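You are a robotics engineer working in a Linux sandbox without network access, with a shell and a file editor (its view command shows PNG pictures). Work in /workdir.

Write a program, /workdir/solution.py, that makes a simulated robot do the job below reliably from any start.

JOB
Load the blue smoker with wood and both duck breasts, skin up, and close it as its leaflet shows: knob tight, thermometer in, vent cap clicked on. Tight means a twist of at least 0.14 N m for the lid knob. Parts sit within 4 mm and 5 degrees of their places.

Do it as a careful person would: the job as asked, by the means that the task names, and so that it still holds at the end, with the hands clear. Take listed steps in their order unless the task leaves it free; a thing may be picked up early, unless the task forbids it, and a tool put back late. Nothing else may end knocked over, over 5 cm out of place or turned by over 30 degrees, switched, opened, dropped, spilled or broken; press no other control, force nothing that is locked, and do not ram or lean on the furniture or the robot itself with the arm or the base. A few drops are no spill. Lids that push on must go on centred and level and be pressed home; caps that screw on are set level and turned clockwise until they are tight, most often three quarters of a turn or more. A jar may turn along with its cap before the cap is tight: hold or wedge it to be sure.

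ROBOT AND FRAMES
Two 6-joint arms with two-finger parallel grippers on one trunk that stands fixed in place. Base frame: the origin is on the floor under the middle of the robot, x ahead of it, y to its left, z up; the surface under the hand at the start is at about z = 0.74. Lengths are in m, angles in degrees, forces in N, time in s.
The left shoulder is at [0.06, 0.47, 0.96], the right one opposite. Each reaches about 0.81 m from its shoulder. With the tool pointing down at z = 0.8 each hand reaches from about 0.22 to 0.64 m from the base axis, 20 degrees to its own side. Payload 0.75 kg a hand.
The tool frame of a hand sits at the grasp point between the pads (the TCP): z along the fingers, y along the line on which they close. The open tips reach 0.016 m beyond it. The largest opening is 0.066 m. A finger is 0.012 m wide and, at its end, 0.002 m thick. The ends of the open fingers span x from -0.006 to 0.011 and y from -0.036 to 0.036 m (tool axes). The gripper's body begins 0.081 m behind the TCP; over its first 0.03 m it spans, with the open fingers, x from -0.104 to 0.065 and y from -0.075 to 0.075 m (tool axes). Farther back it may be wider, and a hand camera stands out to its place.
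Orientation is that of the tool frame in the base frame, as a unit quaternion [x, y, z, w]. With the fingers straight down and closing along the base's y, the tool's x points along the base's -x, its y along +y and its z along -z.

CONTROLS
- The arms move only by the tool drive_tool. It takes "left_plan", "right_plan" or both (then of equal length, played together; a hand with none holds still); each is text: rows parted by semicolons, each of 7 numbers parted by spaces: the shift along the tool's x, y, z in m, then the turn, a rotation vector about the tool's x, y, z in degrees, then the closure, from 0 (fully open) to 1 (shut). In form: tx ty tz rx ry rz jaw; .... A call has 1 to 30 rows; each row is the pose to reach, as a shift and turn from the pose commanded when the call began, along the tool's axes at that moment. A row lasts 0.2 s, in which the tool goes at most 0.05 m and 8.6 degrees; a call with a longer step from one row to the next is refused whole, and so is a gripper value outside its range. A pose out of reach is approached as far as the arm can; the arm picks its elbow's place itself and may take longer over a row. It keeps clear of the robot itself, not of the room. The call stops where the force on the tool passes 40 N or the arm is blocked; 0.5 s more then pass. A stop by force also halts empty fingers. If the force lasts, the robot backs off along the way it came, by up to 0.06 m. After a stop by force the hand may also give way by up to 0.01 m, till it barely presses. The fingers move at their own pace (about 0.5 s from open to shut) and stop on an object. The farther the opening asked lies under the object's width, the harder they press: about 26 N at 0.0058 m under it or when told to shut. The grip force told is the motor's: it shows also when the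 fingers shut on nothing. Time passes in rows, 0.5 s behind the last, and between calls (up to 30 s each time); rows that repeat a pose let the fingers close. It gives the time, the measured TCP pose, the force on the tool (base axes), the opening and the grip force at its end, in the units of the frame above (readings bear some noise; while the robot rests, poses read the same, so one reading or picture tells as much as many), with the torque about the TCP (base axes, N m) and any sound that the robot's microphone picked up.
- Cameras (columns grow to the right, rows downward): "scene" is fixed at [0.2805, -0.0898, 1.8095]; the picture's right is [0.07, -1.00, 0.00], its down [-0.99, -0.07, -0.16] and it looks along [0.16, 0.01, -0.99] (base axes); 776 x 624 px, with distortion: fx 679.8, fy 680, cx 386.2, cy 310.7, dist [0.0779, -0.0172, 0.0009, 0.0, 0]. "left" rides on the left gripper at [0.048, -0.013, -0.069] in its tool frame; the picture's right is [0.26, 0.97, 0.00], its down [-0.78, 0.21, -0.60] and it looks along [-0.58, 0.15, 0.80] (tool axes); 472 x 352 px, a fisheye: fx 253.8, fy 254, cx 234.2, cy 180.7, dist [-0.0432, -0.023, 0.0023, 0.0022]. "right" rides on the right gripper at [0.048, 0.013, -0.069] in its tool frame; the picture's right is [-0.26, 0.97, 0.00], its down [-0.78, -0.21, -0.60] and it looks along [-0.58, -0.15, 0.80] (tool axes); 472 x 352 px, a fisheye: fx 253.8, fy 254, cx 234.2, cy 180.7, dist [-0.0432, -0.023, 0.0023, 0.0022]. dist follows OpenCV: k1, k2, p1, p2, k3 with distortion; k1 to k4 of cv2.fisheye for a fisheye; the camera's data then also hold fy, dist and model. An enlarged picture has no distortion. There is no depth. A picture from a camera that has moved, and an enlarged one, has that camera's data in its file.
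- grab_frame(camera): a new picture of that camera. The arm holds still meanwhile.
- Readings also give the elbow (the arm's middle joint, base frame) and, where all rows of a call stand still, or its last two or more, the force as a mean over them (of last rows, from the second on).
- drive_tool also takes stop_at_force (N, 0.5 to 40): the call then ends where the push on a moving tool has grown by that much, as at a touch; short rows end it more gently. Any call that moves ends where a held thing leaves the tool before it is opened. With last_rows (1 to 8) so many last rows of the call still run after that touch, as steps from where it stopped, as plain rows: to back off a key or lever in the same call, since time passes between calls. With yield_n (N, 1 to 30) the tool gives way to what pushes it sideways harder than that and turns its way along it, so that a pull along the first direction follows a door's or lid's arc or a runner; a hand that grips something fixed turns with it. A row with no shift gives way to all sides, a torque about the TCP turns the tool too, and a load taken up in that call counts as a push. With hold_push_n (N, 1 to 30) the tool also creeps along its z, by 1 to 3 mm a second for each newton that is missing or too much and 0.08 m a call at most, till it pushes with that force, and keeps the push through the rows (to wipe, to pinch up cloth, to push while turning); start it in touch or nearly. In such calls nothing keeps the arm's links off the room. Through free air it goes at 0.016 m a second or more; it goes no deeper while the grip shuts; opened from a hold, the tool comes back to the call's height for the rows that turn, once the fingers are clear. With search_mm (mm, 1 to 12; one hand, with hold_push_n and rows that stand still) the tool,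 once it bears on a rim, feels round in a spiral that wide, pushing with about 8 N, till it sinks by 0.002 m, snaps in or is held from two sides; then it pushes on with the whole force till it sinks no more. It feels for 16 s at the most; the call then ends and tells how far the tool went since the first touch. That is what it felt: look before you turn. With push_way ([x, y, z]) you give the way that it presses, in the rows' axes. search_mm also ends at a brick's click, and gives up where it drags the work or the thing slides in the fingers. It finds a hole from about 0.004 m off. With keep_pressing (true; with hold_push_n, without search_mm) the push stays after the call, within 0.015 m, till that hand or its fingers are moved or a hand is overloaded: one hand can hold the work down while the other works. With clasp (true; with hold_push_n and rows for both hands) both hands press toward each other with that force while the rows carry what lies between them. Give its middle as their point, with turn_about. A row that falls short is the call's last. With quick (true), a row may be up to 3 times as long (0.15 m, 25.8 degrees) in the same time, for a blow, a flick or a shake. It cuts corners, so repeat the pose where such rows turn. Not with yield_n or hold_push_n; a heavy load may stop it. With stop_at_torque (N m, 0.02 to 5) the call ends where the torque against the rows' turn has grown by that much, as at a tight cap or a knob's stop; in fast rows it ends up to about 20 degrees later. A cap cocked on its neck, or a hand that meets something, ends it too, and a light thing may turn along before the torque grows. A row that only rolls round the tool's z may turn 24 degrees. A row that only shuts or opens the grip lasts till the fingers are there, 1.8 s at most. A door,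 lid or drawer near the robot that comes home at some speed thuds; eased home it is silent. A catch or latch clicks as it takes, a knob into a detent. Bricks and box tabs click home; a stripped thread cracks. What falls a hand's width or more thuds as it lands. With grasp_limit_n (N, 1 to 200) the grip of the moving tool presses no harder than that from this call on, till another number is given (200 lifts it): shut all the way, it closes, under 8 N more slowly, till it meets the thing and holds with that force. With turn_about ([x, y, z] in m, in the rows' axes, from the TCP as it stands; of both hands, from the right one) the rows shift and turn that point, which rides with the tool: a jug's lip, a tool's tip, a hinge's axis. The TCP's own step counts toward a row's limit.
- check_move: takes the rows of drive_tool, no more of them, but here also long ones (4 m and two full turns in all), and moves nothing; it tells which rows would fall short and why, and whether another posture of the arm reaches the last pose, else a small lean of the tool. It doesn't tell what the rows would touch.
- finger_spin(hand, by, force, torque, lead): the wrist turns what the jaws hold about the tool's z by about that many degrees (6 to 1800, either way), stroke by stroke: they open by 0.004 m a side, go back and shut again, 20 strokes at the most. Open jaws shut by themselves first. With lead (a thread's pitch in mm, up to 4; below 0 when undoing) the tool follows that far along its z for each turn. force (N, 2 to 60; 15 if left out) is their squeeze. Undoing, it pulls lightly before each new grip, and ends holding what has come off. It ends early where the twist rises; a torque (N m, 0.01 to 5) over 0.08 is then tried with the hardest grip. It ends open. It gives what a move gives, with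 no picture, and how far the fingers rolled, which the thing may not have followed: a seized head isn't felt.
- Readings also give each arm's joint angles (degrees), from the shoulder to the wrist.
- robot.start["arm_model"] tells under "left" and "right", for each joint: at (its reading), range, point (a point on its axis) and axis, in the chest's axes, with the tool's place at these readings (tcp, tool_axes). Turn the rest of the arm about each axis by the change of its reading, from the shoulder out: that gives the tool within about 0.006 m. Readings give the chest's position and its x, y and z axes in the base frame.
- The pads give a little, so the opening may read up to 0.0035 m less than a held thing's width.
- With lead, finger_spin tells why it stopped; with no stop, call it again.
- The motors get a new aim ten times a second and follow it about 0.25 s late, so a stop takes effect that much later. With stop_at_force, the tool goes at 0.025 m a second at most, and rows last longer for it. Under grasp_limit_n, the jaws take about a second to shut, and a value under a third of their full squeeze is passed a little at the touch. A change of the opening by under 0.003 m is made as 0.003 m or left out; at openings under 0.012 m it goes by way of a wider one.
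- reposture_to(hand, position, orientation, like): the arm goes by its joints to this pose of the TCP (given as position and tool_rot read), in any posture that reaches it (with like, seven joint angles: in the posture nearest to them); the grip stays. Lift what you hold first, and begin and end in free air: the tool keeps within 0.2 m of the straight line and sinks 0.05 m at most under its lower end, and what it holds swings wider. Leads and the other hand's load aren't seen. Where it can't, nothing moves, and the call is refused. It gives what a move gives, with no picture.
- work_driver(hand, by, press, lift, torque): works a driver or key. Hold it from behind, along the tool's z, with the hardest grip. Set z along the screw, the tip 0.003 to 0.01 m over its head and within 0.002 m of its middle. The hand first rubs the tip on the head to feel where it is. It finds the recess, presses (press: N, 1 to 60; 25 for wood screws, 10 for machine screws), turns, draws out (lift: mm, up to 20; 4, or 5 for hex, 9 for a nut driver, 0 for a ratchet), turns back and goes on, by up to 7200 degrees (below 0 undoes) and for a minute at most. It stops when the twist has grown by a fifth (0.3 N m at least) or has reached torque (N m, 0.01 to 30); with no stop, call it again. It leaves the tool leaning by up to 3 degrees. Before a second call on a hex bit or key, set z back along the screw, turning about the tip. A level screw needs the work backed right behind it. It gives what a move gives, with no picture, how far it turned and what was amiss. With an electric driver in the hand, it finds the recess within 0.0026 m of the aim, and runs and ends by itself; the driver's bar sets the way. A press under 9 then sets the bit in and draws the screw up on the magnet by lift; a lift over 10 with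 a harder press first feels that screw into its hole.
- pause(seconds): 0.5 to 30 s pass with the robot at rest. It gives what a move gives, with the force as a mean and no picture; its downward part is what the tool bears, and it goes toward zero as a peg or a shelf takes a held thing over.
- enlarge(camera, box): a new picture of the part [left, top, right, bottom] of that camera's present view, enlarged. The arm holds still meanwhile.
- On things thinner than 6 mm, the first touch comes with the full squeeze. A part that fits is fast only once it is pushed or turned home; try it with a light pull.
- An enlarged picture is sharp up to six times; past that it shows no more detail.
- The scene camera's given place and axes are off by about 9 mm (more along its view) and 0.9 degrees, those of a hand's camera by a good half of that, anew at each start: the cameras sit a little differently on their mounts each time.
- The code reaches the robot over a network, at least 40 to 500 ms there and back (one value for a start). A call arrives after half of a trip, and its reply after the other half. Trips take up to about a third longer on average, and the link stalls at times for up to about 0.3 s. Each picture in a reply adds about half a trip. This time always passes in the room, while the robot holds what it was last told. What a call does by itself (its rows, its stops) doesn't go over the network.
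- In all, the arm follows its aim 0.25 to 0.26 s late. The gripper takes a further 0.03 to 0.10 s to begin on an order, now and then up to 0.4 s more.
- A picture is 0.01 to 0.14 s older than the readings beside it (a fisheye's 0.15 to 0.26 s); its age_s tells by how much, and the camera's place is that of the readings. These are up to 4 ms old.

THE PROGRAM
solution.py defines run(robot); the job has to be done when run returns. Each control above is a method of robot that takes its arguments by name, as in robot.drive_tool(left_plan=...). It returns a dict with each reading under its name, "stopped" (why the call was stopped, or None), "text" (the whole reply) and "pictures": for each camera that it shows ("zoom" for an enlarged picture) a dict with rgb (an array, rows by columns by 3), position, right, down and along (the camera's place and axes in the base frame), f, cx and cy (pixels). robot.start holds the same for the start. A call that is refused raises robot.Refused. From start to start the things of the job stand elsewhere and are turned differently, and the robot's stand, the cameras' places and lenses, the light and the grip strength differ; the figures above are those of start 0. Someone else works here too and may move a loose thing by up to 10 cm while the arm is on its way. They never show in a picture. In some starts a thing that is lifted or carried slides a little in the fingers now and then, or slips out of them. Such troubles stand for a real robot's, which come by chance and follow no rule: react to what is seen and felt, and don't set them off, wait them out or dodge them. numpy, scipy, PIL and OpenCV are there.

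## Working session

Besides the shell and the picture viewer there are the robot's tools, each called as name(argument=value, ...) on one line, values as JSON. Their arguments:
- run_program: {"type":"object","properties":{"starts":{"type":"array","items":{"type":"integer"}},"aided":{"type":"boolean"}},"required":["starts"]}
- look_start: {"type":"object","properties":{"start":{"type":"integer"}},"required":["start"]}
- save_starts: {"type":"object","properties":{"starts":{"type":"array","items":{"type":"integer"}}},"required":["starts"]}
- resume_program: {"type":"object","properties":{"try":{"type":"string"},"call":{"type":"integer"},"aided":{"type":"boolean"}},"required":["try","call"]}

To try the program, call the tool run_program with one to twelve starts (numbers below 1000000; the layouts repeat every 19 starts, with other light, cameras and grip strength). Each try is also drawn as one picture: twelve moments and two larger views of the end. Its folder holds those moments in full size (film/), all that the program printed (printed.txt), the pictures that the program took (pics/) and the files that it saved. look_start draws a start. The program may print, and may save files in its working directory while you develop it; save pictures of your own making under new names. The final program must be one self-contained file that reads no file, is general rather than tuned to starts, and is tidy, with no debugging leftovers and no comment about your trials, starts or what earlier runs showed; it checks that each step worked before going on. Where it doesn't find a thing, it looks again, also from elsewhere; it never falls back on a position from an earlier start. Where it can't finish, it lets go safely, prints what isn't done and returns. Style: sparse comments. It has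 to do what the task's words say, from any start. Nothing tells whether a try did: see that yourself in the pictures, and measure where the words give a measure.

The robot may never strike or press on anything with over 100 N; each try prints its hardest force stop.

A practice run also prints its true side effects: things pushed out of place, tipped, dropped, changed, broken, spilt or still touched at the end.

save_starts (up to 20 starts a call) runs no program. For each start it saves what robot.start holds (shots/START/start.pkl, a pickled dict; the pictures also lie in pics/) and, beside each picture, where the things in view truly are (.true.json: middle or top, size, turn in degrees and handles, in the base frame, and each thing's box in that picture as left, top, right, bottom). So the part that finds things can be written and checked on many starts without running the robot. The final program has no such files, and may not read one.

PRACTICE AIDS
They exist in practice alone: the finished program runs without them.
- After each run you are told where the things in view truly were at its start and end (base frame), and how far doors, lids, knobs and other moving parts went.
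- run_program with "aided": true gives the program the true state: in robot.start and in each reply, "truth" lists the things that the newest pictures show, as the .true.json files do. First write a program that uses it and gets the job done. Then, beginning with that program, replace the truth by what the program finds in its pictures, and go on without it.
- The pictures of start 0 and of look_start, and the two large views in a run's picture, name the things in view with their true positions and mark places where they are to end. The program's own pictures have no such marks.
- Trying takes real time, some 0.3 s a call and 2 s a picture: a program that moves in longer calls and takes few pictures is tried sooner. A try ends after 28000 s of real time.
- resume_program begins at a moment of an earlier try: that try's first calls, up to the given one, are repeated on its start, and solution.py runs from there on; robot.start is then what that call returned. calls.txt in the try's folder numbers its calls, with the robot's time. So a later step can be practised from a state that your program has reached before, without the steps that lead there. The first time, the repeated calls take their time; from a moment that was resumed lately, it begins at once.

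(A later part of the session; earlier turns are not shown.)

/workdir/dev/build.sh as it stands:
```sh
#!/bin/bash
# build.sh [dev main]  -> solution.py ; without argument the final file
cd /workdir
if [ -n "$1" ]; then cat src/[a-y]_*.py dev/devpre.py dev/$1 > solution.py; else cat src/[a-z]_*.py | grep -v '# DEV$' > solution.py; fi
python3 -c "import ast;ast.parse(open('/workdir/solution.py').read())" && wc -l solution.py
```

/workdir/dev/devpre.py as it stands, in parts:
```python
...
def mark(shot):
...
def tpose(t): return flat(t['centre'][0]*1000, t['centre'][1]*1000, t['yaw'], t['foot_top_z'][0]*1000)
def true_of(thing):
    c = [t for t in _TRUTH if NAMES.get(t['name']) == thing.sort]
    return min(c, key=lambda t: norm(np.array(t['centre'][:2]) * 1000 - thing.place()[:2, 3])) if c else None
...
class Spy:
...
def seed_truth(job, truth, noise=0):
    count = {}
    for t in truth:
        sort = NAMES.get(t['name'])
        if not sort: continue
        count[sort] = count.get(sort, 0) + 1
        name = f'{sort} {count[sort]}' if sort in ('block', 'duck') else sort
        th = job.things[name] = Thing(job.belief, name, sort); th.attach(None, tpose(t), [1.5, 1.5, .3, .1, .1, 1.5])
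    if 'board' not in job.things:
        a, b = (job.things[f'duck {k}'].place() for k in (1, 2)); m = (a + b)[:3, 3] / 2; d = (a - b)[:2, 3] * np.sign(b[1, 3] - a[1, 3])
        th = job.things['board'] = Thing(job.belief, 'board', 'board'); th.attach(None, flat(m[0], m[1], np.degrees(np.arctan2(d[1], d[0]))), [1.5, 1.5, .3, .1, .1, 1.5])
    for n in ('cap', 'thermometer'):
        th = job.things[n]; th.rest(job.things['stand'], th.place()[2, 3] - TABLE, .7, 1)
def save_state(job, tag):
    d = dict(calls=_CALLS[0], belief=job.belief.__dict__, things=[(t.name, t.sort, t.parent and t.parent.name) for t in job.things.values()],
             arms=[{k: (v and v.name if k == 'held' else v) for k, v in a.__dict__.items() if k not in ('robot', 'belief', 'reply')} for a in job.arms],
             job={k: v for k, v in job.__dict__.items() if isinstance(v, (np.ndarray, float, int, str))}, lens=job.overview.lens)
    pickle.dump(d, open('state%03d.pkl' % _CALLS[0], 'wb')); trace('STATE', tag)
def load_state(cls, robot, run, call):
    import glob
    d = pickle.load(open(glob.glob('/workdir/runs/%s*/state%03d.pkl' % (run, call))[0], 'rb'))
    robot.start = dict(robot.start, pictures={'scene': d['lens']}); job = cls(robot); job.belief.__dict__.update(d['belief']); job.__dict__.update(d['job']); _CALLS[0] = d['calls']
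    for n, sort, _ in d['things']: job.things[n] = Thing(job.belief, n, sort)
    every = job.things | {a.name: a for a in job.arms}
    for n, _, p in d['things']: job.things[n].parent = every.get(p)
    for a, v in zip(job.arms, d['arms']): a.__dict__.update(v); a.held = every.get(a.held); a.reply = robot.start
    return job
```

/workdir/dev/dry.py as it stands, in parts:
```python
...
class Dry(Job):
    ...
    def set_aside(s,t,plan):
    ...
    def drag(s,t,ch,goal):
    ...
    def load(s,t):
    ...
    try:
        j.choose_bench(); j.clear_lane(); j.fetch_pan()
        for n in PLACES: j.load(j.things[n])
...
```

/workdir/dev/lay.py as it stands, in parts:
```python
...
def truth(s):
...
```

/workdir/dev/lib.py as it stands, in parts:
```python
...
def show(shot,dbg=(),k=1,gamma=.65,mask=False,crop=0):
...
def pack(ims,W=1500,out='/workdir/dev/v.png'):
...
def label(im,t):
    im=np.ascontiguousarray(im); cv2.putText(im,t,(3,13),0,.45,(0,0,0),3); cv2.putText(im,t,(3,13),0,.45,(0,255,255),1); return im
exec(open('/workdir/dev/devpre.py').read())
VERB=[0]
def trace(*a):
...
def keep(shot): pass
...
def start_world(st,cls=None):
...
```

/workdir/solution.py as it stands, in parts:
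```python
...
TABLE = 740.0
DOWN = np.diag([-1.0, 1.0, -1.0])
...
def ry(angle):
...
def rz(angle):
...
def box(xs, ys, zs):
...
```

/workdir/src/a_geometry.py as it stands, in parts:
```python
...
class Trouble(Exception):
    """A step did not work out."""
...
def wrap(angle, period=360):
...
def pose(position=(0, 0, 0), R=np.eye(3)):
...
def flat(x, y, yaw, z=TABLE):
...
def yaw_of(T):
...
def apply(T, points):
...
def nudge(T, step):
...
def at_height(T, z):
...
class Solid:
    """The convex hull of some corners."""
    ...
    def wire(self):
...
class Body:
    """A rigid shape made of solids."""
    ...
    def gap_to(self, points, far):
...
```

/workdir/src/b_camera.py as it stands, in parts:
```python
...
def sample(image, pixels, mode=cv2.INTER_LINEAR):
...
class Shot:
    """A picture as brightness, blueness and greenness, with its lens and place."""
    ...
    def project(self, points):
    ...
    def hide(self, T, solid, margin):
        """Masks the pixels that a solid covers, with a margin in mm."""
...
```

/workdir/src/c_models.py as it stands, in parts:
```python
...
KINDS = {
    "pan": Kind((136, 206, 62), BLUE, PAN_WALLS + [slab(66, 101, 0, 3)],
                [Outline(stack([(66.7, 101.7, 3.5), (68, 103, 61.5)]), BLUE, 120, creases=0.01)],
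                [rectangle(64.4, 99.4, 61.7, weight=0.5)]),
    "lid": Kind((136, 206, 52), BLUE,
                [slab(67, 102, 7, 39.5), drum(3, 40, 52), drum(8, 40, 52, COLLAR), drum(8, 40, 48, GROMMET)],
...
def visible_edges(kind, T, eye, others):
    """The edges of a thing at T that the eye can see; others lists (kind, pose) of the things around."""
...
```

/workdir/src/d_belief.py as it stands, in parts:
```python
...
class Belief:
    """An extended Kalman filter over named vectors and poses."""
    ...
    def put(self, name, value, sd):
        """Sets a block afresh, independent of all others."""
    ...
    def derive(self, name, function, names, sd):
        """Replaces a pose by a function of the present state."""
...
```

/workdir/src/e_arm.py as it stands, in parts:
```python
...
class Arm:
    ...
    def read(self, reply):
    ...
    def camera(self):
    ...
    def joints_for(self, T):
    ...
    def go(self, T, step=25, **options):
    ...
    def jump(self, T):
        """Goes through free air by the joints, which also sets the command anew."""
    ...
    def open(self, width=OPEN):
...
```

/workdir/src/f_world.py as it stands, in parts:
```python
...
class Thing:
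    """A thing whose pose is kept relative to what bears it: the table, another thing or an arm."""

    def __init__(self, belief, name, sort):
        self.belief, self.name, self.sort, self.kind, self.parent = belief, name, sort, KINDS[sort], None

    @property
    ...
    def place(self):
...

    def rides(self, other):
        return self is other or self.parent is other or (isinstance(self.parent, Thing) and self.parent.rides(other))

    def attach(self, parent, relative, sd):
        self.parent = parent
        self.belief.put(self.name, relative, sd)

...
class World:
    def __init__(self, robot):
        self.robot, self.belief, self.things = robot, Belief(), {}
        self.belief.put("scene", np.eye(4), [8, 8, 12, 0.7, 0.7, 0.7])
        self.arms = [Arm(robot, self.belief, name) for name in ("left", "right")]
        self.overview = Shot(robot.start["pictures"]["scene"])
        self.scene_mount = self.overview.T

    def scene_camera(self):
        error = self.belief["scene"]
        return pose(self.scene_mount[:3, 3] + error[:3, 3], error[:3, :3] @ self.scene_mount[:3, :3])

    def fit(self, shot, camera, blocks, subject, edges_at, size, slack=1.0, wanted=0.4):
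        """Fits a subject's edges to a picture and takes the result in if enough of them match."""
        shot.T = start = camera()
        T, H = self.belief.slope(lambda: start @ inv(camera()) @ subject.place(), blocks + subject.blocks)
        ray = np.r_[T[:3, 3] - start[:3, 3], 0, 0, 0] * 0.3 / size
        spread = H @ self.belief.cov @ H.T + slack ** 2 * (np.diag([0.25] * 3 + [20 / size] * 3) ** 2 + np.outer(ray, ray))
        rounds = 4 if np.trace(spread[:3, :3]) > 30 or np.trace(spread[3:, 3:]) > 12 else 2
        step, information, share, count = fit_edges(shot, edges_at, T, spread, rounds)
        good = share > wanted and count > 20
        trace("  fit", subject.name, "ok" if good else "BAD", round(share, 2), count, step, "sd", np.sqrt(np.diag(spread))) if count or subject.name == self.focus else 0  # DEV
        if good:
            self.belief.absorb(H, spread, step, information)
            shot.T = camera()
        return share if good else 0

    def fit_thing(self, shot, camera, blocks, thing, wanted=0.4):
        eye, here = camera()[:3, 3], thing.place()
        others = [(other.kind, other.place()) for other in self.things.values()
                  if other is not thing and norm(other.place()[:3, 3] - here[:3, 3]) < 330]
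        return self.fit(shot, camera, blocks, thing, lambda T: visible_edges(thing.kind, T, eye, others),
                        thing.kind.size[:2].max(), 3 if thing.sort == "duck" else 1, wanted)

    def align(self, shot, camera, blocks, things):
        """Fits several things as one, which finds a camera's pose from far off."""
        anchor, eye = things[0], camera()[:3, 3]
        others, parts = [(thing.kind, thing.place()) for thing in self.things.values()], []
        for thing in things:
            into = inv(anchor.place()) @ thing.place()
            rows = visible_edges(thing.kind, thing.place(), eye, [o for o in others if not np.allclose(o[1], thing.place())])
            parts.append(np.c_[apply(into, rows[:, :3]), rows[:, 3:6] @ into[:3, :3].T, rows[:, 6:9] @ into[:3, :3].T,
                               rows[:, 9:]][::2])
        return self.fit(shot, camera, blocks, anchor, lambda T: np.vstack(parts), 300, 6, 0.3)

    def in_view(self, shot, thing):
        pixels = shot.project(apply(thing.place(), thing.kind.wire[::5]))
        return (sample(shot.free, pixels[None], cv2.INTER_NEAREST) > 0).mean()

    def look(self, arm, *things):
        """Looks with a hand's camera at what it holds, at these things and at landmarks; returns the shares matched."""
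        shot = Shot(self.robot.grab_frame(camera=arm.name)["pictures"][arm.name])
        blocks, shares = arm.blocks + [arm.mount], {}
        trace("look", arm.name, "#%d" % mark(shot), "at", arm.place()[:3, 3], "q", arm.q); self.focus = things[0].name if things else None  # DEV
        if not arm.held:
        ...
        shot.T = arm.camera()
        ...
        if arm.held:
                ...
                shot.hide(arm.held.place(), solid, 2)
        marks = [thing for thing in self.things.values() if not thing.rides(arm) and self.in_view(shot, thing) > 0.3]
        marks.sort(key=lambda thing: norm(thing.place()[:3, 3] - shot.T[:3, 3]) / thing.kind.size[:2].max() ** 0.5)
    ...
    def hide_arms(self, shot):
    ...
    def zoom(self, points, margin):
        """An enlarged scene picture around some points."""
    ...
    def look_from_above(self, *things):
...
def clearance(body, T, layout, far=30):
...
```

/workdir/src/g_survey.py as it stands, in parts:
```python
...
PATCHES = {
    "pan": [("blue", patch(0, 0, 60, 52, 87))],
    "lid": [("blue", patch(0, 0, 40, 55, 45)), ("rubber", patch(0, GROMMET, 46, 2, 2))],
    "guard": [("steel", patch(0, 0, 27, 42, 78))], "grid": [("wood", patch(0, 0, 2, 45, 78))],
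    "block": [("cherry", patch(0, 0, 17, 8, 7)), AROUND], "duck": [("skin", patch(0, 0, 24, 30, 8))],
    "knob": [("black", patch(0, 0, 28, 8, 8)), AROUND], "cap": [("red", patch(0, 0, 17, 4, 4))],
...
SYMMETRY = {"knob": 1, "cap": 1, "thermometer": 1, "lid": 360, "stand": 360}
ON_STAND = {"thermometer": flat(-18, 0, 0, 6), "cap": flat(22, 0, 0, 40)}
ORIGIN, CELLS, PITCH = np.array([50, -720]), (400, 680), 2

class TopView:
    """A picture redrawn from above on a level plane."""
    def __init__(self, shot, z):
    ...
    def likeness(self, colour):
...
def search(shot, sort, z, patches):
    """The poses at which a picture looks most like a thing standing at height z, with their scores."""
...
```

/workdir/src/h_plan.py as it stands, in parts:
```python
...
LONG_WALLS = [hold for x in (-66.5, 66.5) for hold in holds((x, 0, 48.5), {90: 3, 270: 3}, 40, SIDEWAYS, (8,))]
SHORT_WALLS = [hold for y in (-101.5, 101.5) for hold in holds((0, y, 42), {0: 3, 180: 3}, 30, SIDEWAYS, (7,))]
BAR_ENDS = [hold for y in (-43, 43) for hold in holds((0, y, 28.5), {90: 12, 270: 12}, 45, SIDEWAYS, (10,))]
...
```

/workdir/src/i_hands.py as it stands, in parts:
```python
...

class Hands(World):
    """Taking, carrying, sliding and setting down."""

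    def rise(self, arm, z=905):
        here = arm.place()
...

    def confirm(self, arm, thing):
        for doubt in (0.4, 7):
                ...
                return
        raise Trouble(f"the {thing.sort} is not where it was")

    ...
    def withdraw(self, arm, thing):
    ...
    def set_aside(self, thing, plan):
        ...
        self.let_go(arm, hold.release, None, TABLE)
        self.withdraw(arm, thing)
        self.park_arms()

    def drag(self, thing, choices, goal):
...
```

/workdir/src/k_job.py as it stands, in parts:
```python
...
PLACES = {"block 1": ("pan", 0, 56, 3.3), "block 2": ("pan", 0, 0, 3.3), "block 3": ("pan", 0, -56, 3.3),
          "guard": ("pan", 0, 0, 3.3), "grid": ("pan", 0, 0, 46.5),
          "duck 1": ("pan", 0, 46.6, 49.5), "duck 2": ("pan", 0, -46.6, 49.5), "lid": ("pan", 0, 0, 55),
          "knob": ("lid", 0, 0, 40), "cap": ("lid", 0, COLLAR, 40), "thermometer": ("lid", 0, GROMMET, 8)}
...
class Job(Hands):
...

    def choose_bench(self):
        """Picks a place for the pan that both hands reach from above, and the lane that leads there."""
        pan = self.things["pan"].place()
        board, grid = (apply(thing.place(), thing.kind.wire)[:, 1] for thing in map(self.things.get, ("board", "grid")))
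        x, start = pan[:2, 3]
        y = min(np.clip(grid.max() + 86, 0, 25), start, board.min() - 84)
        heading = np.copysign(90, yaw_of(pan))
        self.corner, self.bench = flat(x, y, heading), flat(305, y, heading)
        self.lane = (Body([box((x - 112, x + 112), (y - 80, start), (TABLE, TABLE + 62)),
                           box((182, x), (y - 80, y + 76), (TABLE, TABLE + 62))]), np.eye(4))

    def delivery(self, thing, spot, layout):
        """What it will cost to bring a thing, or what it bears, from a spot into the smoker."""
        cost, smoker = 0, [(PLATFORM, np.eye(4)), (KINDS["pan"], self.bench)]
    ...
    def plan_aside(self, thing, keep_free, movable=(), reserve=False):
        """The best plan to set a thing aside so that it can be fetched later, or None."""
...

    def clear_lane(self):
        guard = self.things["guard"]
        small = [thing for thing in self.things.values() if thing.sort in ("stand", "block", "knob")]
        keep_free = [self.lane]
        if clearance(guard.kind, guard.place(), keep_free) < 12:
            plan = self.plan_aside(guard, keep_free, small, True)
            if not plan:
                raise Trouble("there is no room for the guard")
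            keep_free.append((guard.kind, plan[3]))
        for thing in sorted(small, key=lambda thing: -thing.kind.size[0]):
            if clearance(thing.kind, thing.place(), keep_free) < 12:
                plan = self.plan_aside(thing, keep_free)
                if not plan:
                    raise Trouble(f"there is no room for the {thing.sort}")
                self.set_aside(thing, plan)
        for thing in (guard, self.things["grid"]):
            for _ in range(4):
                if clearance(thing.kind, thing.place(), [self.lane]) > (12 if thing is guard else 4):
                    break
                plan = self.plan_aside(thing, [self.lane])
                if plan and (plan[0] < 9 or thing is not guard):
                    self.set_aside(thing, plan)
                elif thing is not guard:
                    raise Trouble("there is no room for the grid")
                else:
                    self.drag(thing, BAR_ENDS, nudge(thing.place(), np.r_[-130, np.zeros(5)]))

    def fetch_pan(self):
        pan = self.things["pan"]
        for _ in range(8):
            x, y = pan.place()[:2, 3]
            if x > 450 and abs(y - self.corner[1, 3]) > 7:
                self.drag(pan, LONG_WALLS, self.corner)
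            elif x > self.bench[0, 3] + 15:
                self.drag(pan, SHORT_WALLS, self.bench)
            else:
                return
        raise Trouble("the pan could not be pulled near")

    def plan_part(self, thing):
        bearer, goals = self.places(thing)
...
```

```bash
cd /workdir; python3 - <<'E'
p='src/f_world.py'; s=open(p).read()
s=s.replace('''        self.belief, self.name, self.sort, self.kind, self.parent = belief, name, sort, KINDS[sort], None
''','''        self.belief, self.name, self.sort = belief, name, name.split()[0]
        self.kind, self.parent, self.found, self.done = KINDS[self.sort], None, False, False
        belief.put(name, flat(400, 0, 0), [100] * 6)
''').replace("def __init__(self, belief, name, sort):","def __init__(self, belief, name):")
s=s.replace('''    def rides(self, other):''','''    def known(self):
        return self.found and (not isinstance(self.parent, Thing) or self.parent.known())

    def rides(self, other):''')
s=s.replace('''        self.parent = parent
        self.belief.put''','''        self.parent, self.found = parent, True
        self.belief.put''')
s=s.replace('''        self.robot, self.belief, self.things = robot, Belief(), {}
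''','''        self.robot, self.belief = robot, Belief()
        self.things = {name: Thing(self.belief, name) for name in (
            "lid", "pan", "stand", "thermometer", "cap", "guard", "grid", "board", "duck 1", "duck 2", "knob",
            "block 1", "block 2", "block 3")}
''')
s=s.replace('''    def scene_camera(self):''','''    def known(self):
        return [thing for thing in self.things.values() if thing.known()]

    def scene_camera(self):''')
s=s.replace('''        return share if good else 0
''','''        return share if good or (wanted > 1 and count > 12) else 0
''')
s=s.replace('''        eye, here = camera()[:3, 3], thing.place()
        others = [(other.kind, other.place()) for other in self.things.values()
                  if other is not thing and norm(other.place()[:3, 3] - here[:3, 3]) < 330]
        return''','''        eye, others = camera()[:3, 3], self.around(thing)
        return''')
s=s.replace('''    def fit_thing(self''','''    def around(self, thing):
        return [(other.kind, other.place()) for other in self.known()
                if other is not thing and norm((other.place() - thing.place())[:3, 3]) < 330]

    def fit_thing(self''')
s=s.replace('''        anchor, eye = things[0], camera()[:3, 3]
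        others, parts = [(thing.kind, thing.place()) for thing in self.things.values()], []
''','''        anchor, eye, parts = things[0], camera()[:3, 3], []
''').replace("eye, [o for o in others if not np.allclose(o[1], thing.place())])","eye, self.around(thing))")
s=s.replace('''        pixels = shot.project(apply(thing.place(), thing.kind.wire[::5]))
        return (sample(shot.free, pixels[None], cv2.INTER_NEAREST) > 0).mean()
''','''        """The share of a thing's edges that a picture can show."""
        T, eye = thing.place(), shot.T[:3, 3]
        points = apply(T, visible_edges(thing.kind, T, eye, self.around(thing))[:, :3])
        seen = sample(shot.free, np.r_[shot.project(points), [[0, 0]]][None], cv2.INTER_NEAREST).sum()
        return seen / max(1, len(visible_edges(thing.kind, T, eye, [])))
''')
s=s.replace("marks = [thing for thing in self.things.values() if not","marks = [thing for thing in self.known() if not")
s=s.replace("for thing in self.things.values()\n                                          if not any","for thing in self.known()\n                                          if not any")
open(p,'w').write(s)

p='src/g_survey.py'; s=open(p).read()
s+='''

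class Survey(World):
    """Keeps track of what stands where on the table."""

    def rise(self, arm, z=905):
        for _ in range(3):
            try:
                if arm.place()[2, 3] < z - 8:
                    arm.go(at_height(arm.place(), z), 20)
                return
            except Stopped:
                if arm.held:
                    raise

    def park_arms(self):
        for arm in self.arms:
            if not arm.parked:
                self.rise(arm)
                arm.jump(pose([50, arm.side * 200, 1030], rz(-arm.side * 90) @ DOWN))
                arm.parked = True

    def suppose(self, thing, T, camera, blocks):
        """Puts a thing where a camera seems to show it, level and as unsure as that camera's pose."""
        board, relative, z = self.things["board"], inv(camera()) @ T, TABLE
        if thing.sort == "duck" and board.known() and board.kind.gap_to(apply(inv(board.place()), [T[:3, 3]]), 9) < 9:
            z += board.kind.size[2]

        def seen():
            eye, there = camera()[:3, 3], camera() @ relative
            x, y, _ = eye + (there[:3, 3] - eye) * (z - eye[2]) / (there[2, 3] - eye[2])
            return flat(x, y, yaw_of(there), z)

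        shift = 3 + thing.kind.size.max() / 40
        thing.parent = None
        self.belief.derive(thing.name, seen, blocks, [shift, shift, 0.3, 0.1, 0.1, 2 + 250 / thing.kind.size.max()])

    def find_in(self, thing, shot, camera, blocks):
        """Searches a picture for a thing and checks the likely places, on enlarged pictures if it is the scene's."""
        shot.T, free = camera(), shot.free.copy()
        for other in self.known():
            for solid in other.kind.solids * ((thing.sort, other.sort) != ("duck", "board")):
                shot.hide(other.place(), solid, 0)
        patches = PATCHES[thing.sort] + [(colour, apply(T, points)) for name, T in ON_STAND.items()
                                         if self.things[name].parent is thing for colour, points in PATCHES[name]]
        places = search(shot, thing.sort, TABLE + 8 * (thing.sort == "duck"), patches)
        shot.free = free
        trace("FIND", thing.name, [(round(float(s), 2), T[:2, 3]) for s, T in places[:4]])  # DEV
        for score, T in places[:4]:
            if score < (0.15 if thing.sort == "stand" else 0.3):
                break
            if SYMMETRY.get(thing.sort, 180) == 180:
                T = flat(*T[:2, 3], wrap(yaw_of(T) + 90, 180) - 90, T[2, 3])
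            close = shot if shot.fisheye else self.zoom(apply(T, thing.kind.wire), 30)
            options = [T @ other for other in MISTAKES.get(thing.sort, [np.eye(4)])]
            shares = []
            for option in options * (len(options) > 1 and close is not None):
                self.suppose(thing, option, camera, blocks)
                shares.append(self.fit_thing(close, camera, blocks, thing, 2))
            self.suppose(thing, options[np.argmax(shares or [0])], camera, blocks)
            thing.found = close is not None and self.fit_thing(close, camera, blocks, thing, 0.45) > 0
            keep(close)  # DEV
            if thing.found:
                return True
        return False

    def scan(self, thing, last):
        """Searches for a thing with the hands' cameras, beginning near where it last was."""
        views = [np.array([x, y]) for x in (300, 470) for y in (-400, -200, 0, 200, 380)]
        for x, y in sorted(views, key=lambda view: norm(view + [60, 0] - last)):
            arm = self.arms[0 if y > 0 else 1]
            T = pose([x, y, 980], ry(8) @ DOWN)
            if arm.joints_for(T) is not None:
                if not arm.parked and not self.arms[arm.side > 0].parked:
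                    self.park_arms()
                arm.jump(T)
                arm.open()
                self.look(arm)
                found = self.find_in(thing, self.shot, arm.camera, arm.blocks + [arm.mount])
                self.park_arms()
                if found:
                    return True
        return False

    def survey(self):
        """Checks the things on the table against a new scene picture and finds those that have gone."""
        self.park_arms()
        shot = self.overview = Shot(self.robot.grab_frame(camera="scene")["pictures"]["scene"])
        shot.T = self.scene_camera()
        self.hide_arms(shot)
        trace("SURVEY #%d" % mark(shot)); self.focus = None  # DEV
        for thing in self.known():
            if not thing.parent and self.in_view(shot, thing) > 0.5:
                thing.found = (self.fit_thing(shot, self.scene_camera, ["scene"], thing, 2) > 0.55
                               or self.look_from_above(thing)[thing] > 0)
        missing = [(thing, thing.place()[:2, 3]) for thing in self.things.values() if not thing.found]
        missing = [(thing, last) for thing, last in missing if not self.find_in(thing, shot, self.scene_camera, ["scene"])]
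        for thing, last in missing:
            if not self.scan(thing, last):
                raise Trouble(f"the {thing.sort} is nowhere to be seen")
        shot.T = self.scene_camera()
        keep(shot)  # DEV
        view = TopView(shot, TABLE)
        for thing in self.known():
            shot.hide(thing.place(), Solid(thing.kind.wire), 6)
        bare = view.free & ((view.likeness("wood") > 0.2) | ~TopView(shot, TABLE).free)
        self.bare = cv2.distanceTransform(cv2.medianBlur(bare.astype("u1"), 5), cv2.DIST_L2, 3) * PITCH

    def is_bare(self, points):
        i, k = np.clip((points[:, :2] - ORIGIN) // PITCH, 0, np.subtract(CELLS, 1)).astype(int).T
        return (self.bare[i, k] > np.minimum(25, points[:, 0] - 205)).all()
'''
s=s.replace('''ORIGIN, CELLS''','''MISTAKES = {"block": [np.eye(4), flat(0, 0, 90, 0)], "grid": [flat(0, y, 0, 0) for y in (0, -12, 12)]}
ORIGIN, CELLS''',1)
open(p,'w').write(s)

p='src/i_hands.py'; s=open(p).read()
a=s.index('    def rise('); b=s.index('    def confirm(')
s=s[:a]+s[b:]
s=s.replace("class Hands(World)","class Hands(Survey)")
s=s.replace('''        raise Trouble(f"the {thing.sort} is not where it was")''','''        thing.found = thing.done
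        raise Trouble(f"the {thing.sort} is not where it was")''')
open(p,'w').write(s)

p='dev/devpre.py'; s=open(p).read()
s=s.replace("th = job.things[name] = Thing(job.belief, name, sort); th.attach","th = job.things[name]; th.attach").replace("th = job.things['board'] = Thing(job.belief, 'board', 'board'); th.attach","th = job.things['board']; th.attach").replace("if 'board' not in job.things:","if not job.things['board'].found:")
s=s.replace("things=[(t.name, t.sort, t.parent and t.parent.name) for","things=[(t.name, {k: v for k, v in t.__dict__.items() if k not in ('belief', 'kind', 'parent')}, t.parent and t.parent.name) for").replace("for n, sort, _ in d['things']: job.things[n] = Thing(job.belief, n, sort)","for n, v, _ in d['things']: job.things[n].__dict__.update(v)")
s=s.replace("def true_of(thing):\n","def true_of(thing):\n")
open(p,'w').write(s)
E
cd dev; cat > t5.py <<'E'
from lib import *
from lay import truth
ims=[]
for st in (0,6,15,24,49,53,40,28,34,44,21,58):
    j=start_world(st,Survey); seed_truth(j,truth(st%19)); s=j.overview; j.hide_arms(s)
    for n in ('lid','pan','guard'): j.fit_thing(s,j.scene_camera,['scene'],j.things[n],.3)
    s.T=j.scene_camera(); view=TopView(s,TABLE)
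    for t in j.known(): s.hide(t.place(),Solid(t.kind.wire),6)
    bare=view.free&((view.likeness('wood')>.2)|~TopView(s,TABLE).free); bare=cv2.medianBlur(bare.astype('u1'),5)
    x,y=np.indices(CELLS)*PITCH+ORIGIN[:,None,None]; im=sample(s.lens['rgb'][:,:,::-1].copy(),s.project(np.dstack([x,y,np.full(CELLS,740.)])))
    im[bare==0]=im[bare==0]//2+np.array([90,0,90],'u1'); ims.append(label(cv2.resize(im[50:280,80:630][::-1,::-1],None,fx=.7,fy=.7,interpolation=cv2.INTER_AREA),str(st)))
pack(ims,1600)
E
python3 t5.py
```

```text
(no output)
```

View /workdir/dev/v.png

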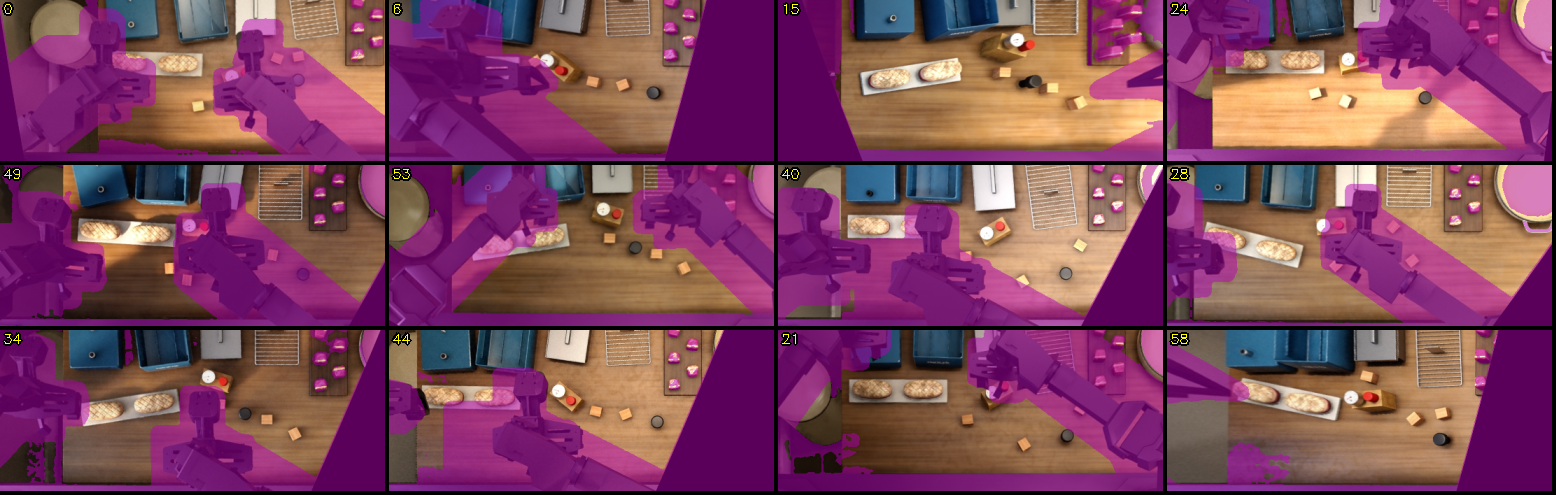

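```bash
cd /workdir; python3 - <<'E'
p='src/g_survey.py'; s=open(p).read()
a=s.index('        view = TopView(shot, TABLE)\n        for thing')
s=s[:a]+'''        self.map_table(shot)

    def map_table(self, shot):
        """Notes the table's area that is in view and well away from things that are no part of the job."""
        view = TopView(shot, TABLE)
        for thing in self.known():
            shot.hide(thing.place(), Solid(thing.kind.wire), 12)
        unlike = (view.likeness("wood") < 0.15) & ((view.tones[..., 0] > 0.05) | (view.tones[..., 2] < -0.1))
        foreign = cv2.medianBlur((unlike & TopView(shot, TABLE).free).astype("u1"), 5)
        foreign[:(240 - ORIGIN[0]) // PITCH] = 0
        self.bare = view.free & (cv2.distanceTransform(1 - foreign, cv2.DIST_L2, 3) * PITCH > 50)
        self.left_end = max(self.left_end, *(apply(thing.place(), thing.kind.wire)[:, 1].max() for thing in self.known()))

    def is_bare(self, points):
        i, k = np.clip((points[:, :2] - ORIGIN) // PITCH, 0, np.subtract(CELLS, 1)).astype(int).T
        return self.bare[i, k].all() and points[:, 1].max() < self.left_end - 35
'''
s=s.replace('''    def rise(self''','''    left_end = -np.inf

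    def rise(self''')
open(p,'w').write(s)

p='src/k_job.py'; s=open(p).read()
a=s.index('    def choose_bench'); b=s.index('    def delivery')
s=s[:a]+'''    def choose_bench(self):
        """Picks a place for the pan that both hands reach from above, and the lane that leads there."""
        pan = self.things["pan"].place()
        board, grid = (apply(thing.place(), thing.kind.wire)[:, 1] for thing in map(self.things.get, ("board", "grid")))
        x, start = pan[:2, 3]
        y = min(np.clip(grid.max() + 86, 0, 25), board.min() - 84)
        if y - 45 < start < y + 7 and start > -130:
            y = start
        self.bench = flat(305, y, -90)
        self.lane = (Body([box((x - 112, x + 112), (min(y - 80, start), max(y + 76, start)), (TABLE, TABLE + 62)),
                           box((182, x + 1), (y - 80, y + 76), (TABLE, TABLE + 62))]), np.eye(4))

'''+s[b:]
a=s.index('    def clear_lane'); b=s.index('    def plan_part')
s=s[:a]+'''    def clear_lane(self):
        """Takes the next thing out of the pan's way; tells whether there was one."""
        guard, grid = self.things["guard"], self.things["grid"]
        small = [thing for thing in self.known() if thing.sort in ("stand", "block", "knob") and not thing.parent]
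        in_lane = [thing for thing in small + [grid, guard] if not thing.parent
                   and clearance(thing.kind, thing.place(), [self.lane]) < (3 if thing is grid else 10)]
        keep_free = [self.lane]
        if guard in in_lane:
            plan = self.plan_aside(guard, keep_free, small, True)
            if plan:
                keep_free.append((guard.kind, plan[3]))
        for thing in small + in_lane:
            if thing in in_lane or clearance(thing.kind, thing.place(), keep_free) < 10:
                plan = self.plan_aside(thing, keep_free[:1] if thing is guard else keep_free)
                if thing is guard and thing.place()[0, 3] > 500 and (not plan or plan[0] > 9):
                    self.drag(thing, BAR_ENDS, nudge(thing.place(), np.r_[-130, np.zeros(5)]))
                elif plan:
                    self.set_aside(thing, plan)
                else:
                    raise Trouble(f"there is no room for the {thing.sort}")
                return True
        return False

    def fetch_pan(self):
        """Does the next step of sliding the pan, which is too heavy to lift, to where the hands can load it."""
        pan = self.things["pan"]
        self.choose_bench()
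        (x, y), goal = pan.place()[:2, 3], self.bench
        if x < goal[0, 3] + 20 and abs(y - goal[1, 3]) < 25:
            return False
        if not self.clear_lane():
            if abs(y - goal[1, 3]) > (7 if x > 450 else 20):
                self.drag(pan, LONG_WALLS, flat(x, goal[1, 3], -90))
            else:
                self.drag(pan, SHORT_WALLS, goal)
        return True

'''+s[b:]
open(p,'w').write(s)
p='src/i_hands.py'; s=open(p).read()
s=s.replace("        self.park_arms()\n        self.look_from_above(thing)\n","").replace("        self.withdraw(arm, thing)\n        self.park_arms()\n","        self.withdraw(arm, thing)\n")
open(p,'w').write(s)
p='src/k_job.py'; s=open(p).read()
s=s.replace("        self.withdraw(arm, thing)\n        self.park_arms()\n","        thing.done = True\n        self.withdraw(arm, thing)\n")
open(p,'w').write(s)
p='dev/dry.py'; s=open(p).read()
s=s.replace("j.choose_bench(); j.clear_lane(); j.fetch_pan()","for _ in range(16):\n            if not j.fetch_pan(): break")
open(p,'w').write(s)
E
cat > dev/main_a.py <<'E'

def run(robot):
    robot=Spy(robot); j=_JOB[0]=Job(robot)
    for n,T in ON_STAND.items(): j.things[n].attach(j.things['stand'],T,[1,1,.3,.5,.5,2])
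    bad=0
    while bad<3:
        try:
            j.survey()
            if not any(t.done for t in j.known()) and j.fetch_pan(): continue
            n=[n for n in PLACES if not j.things[n].done][0]; save_state(j,'before '+n)
            if j.load(j.things[n]): save_state(j,'end'); break
        except Trouble as e:
            print('!!!',str(e)[:150]); trace('!!!',e); bad+=1
            if any(a.held for a in j.arms): break
E
dev/build.sh main_a.py
```

```text
1565 solution.py
```

run_program(starts=[3], aided=true)

```text
start 3: the program ran to its end; ended at 174 s after 124 calls; force stops 0; side effects: sm wood1 is still touched; picture: runs/017_start3/film.png
truly, at the start (base frame, m): smoker pan middle [0.587, 0.066, 0.771], turned -88.0 degrees; cherry wood block middle [0.383, -0.21, 0.748], turned -95.0 degrees; cherry wood block middle [0.33, -0.076, 0.748], turned -69.0 degrees; cherry wood block middle [0.439, -0.209, 0.748], turned 155.0 degrees; drip guard middle [0.583, -0.099, 0.758], turned -91.0 degrees; wire smoker grid middle [0.599, -0.25, 0.755], turned -88.0 degrees; cured duck breast middle [0.394, 0.267, 0.761], turned -85.0 degrees; cured duck breast middle [0.412, 0.125, 0.761], turned -81.0 degrees; smoker lid middle [0.591, 0.262, 0.766], turned -96.0 degrees; lid thermometer middle [0.441, -0.072, 0.772], turned -107.0 degrees; lid knob middle [0.294, -0.327, 0.754], turned 175.0 degrees; vent cap middle [0.429, -0.11, 0.788], turned 73.0 degrees; thermometer stand middle [0.436, -0.089, 0.76], turned -107.0 degrees; smoked duck chunk middle [0.449, -0.374, 0.762], turned 99.0 degrees; smoked duck chunk middle [0.523, -0.374, 0.762], turned 90.0 degrees; narrow meat board middle [0.403, 0.196, 0.744], turned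 -83.0 degrees
truly, at the end (base frame, m): smoker pan middle [0.587, 0.066, 0.771], turned -88.0 degrees; cherry wood block middle [0.383, -0.21, 0.748], turned -95.0 degrees; cherry wood block middle [0.578, 0.132, 0.816], turned 6.0 degrees; cherry wood block middle [0.439, -0.209, 0.748], turned 155.0 degrees; drip guard middle [0.331, -0.486, 0.758], turned 178.0 degrees; wire smoker grid middle [0.599, -0.25, 0.755], turned -88.0 degrees; cured duck breast middle [0.394, 0.267, 0.761], turned -85.0 degrees; cured duck breast middle [0.412, 0.125, 0.761], turned -81.0 degrees; smoker lid middle [0.591, 0.262, 0.766], turned -96.0 degrees; lid thermometer middle [0.307, -0.167, 0.772], turned -91.0 degrees; lid knob middle [0.294, -0.327, 0.754], turned 175.0 degrees; vent cap middle [0.305, -0.207, 0.788], turned 88.0 degrees; narrow meat board middle [0.403, 0.196, 0.744], turned -83.0 degrees; duck smoker leaflet middle [0.835, 0.012, 0.873], turned -90.0 degrees; thermometer stand middle [0.306, -0.185, 0.76], turned -92.0 degrees
!!! the fingers closed to 26 mm on the block
!!! the pan is not where it was
!!! the pan is not where it was
```

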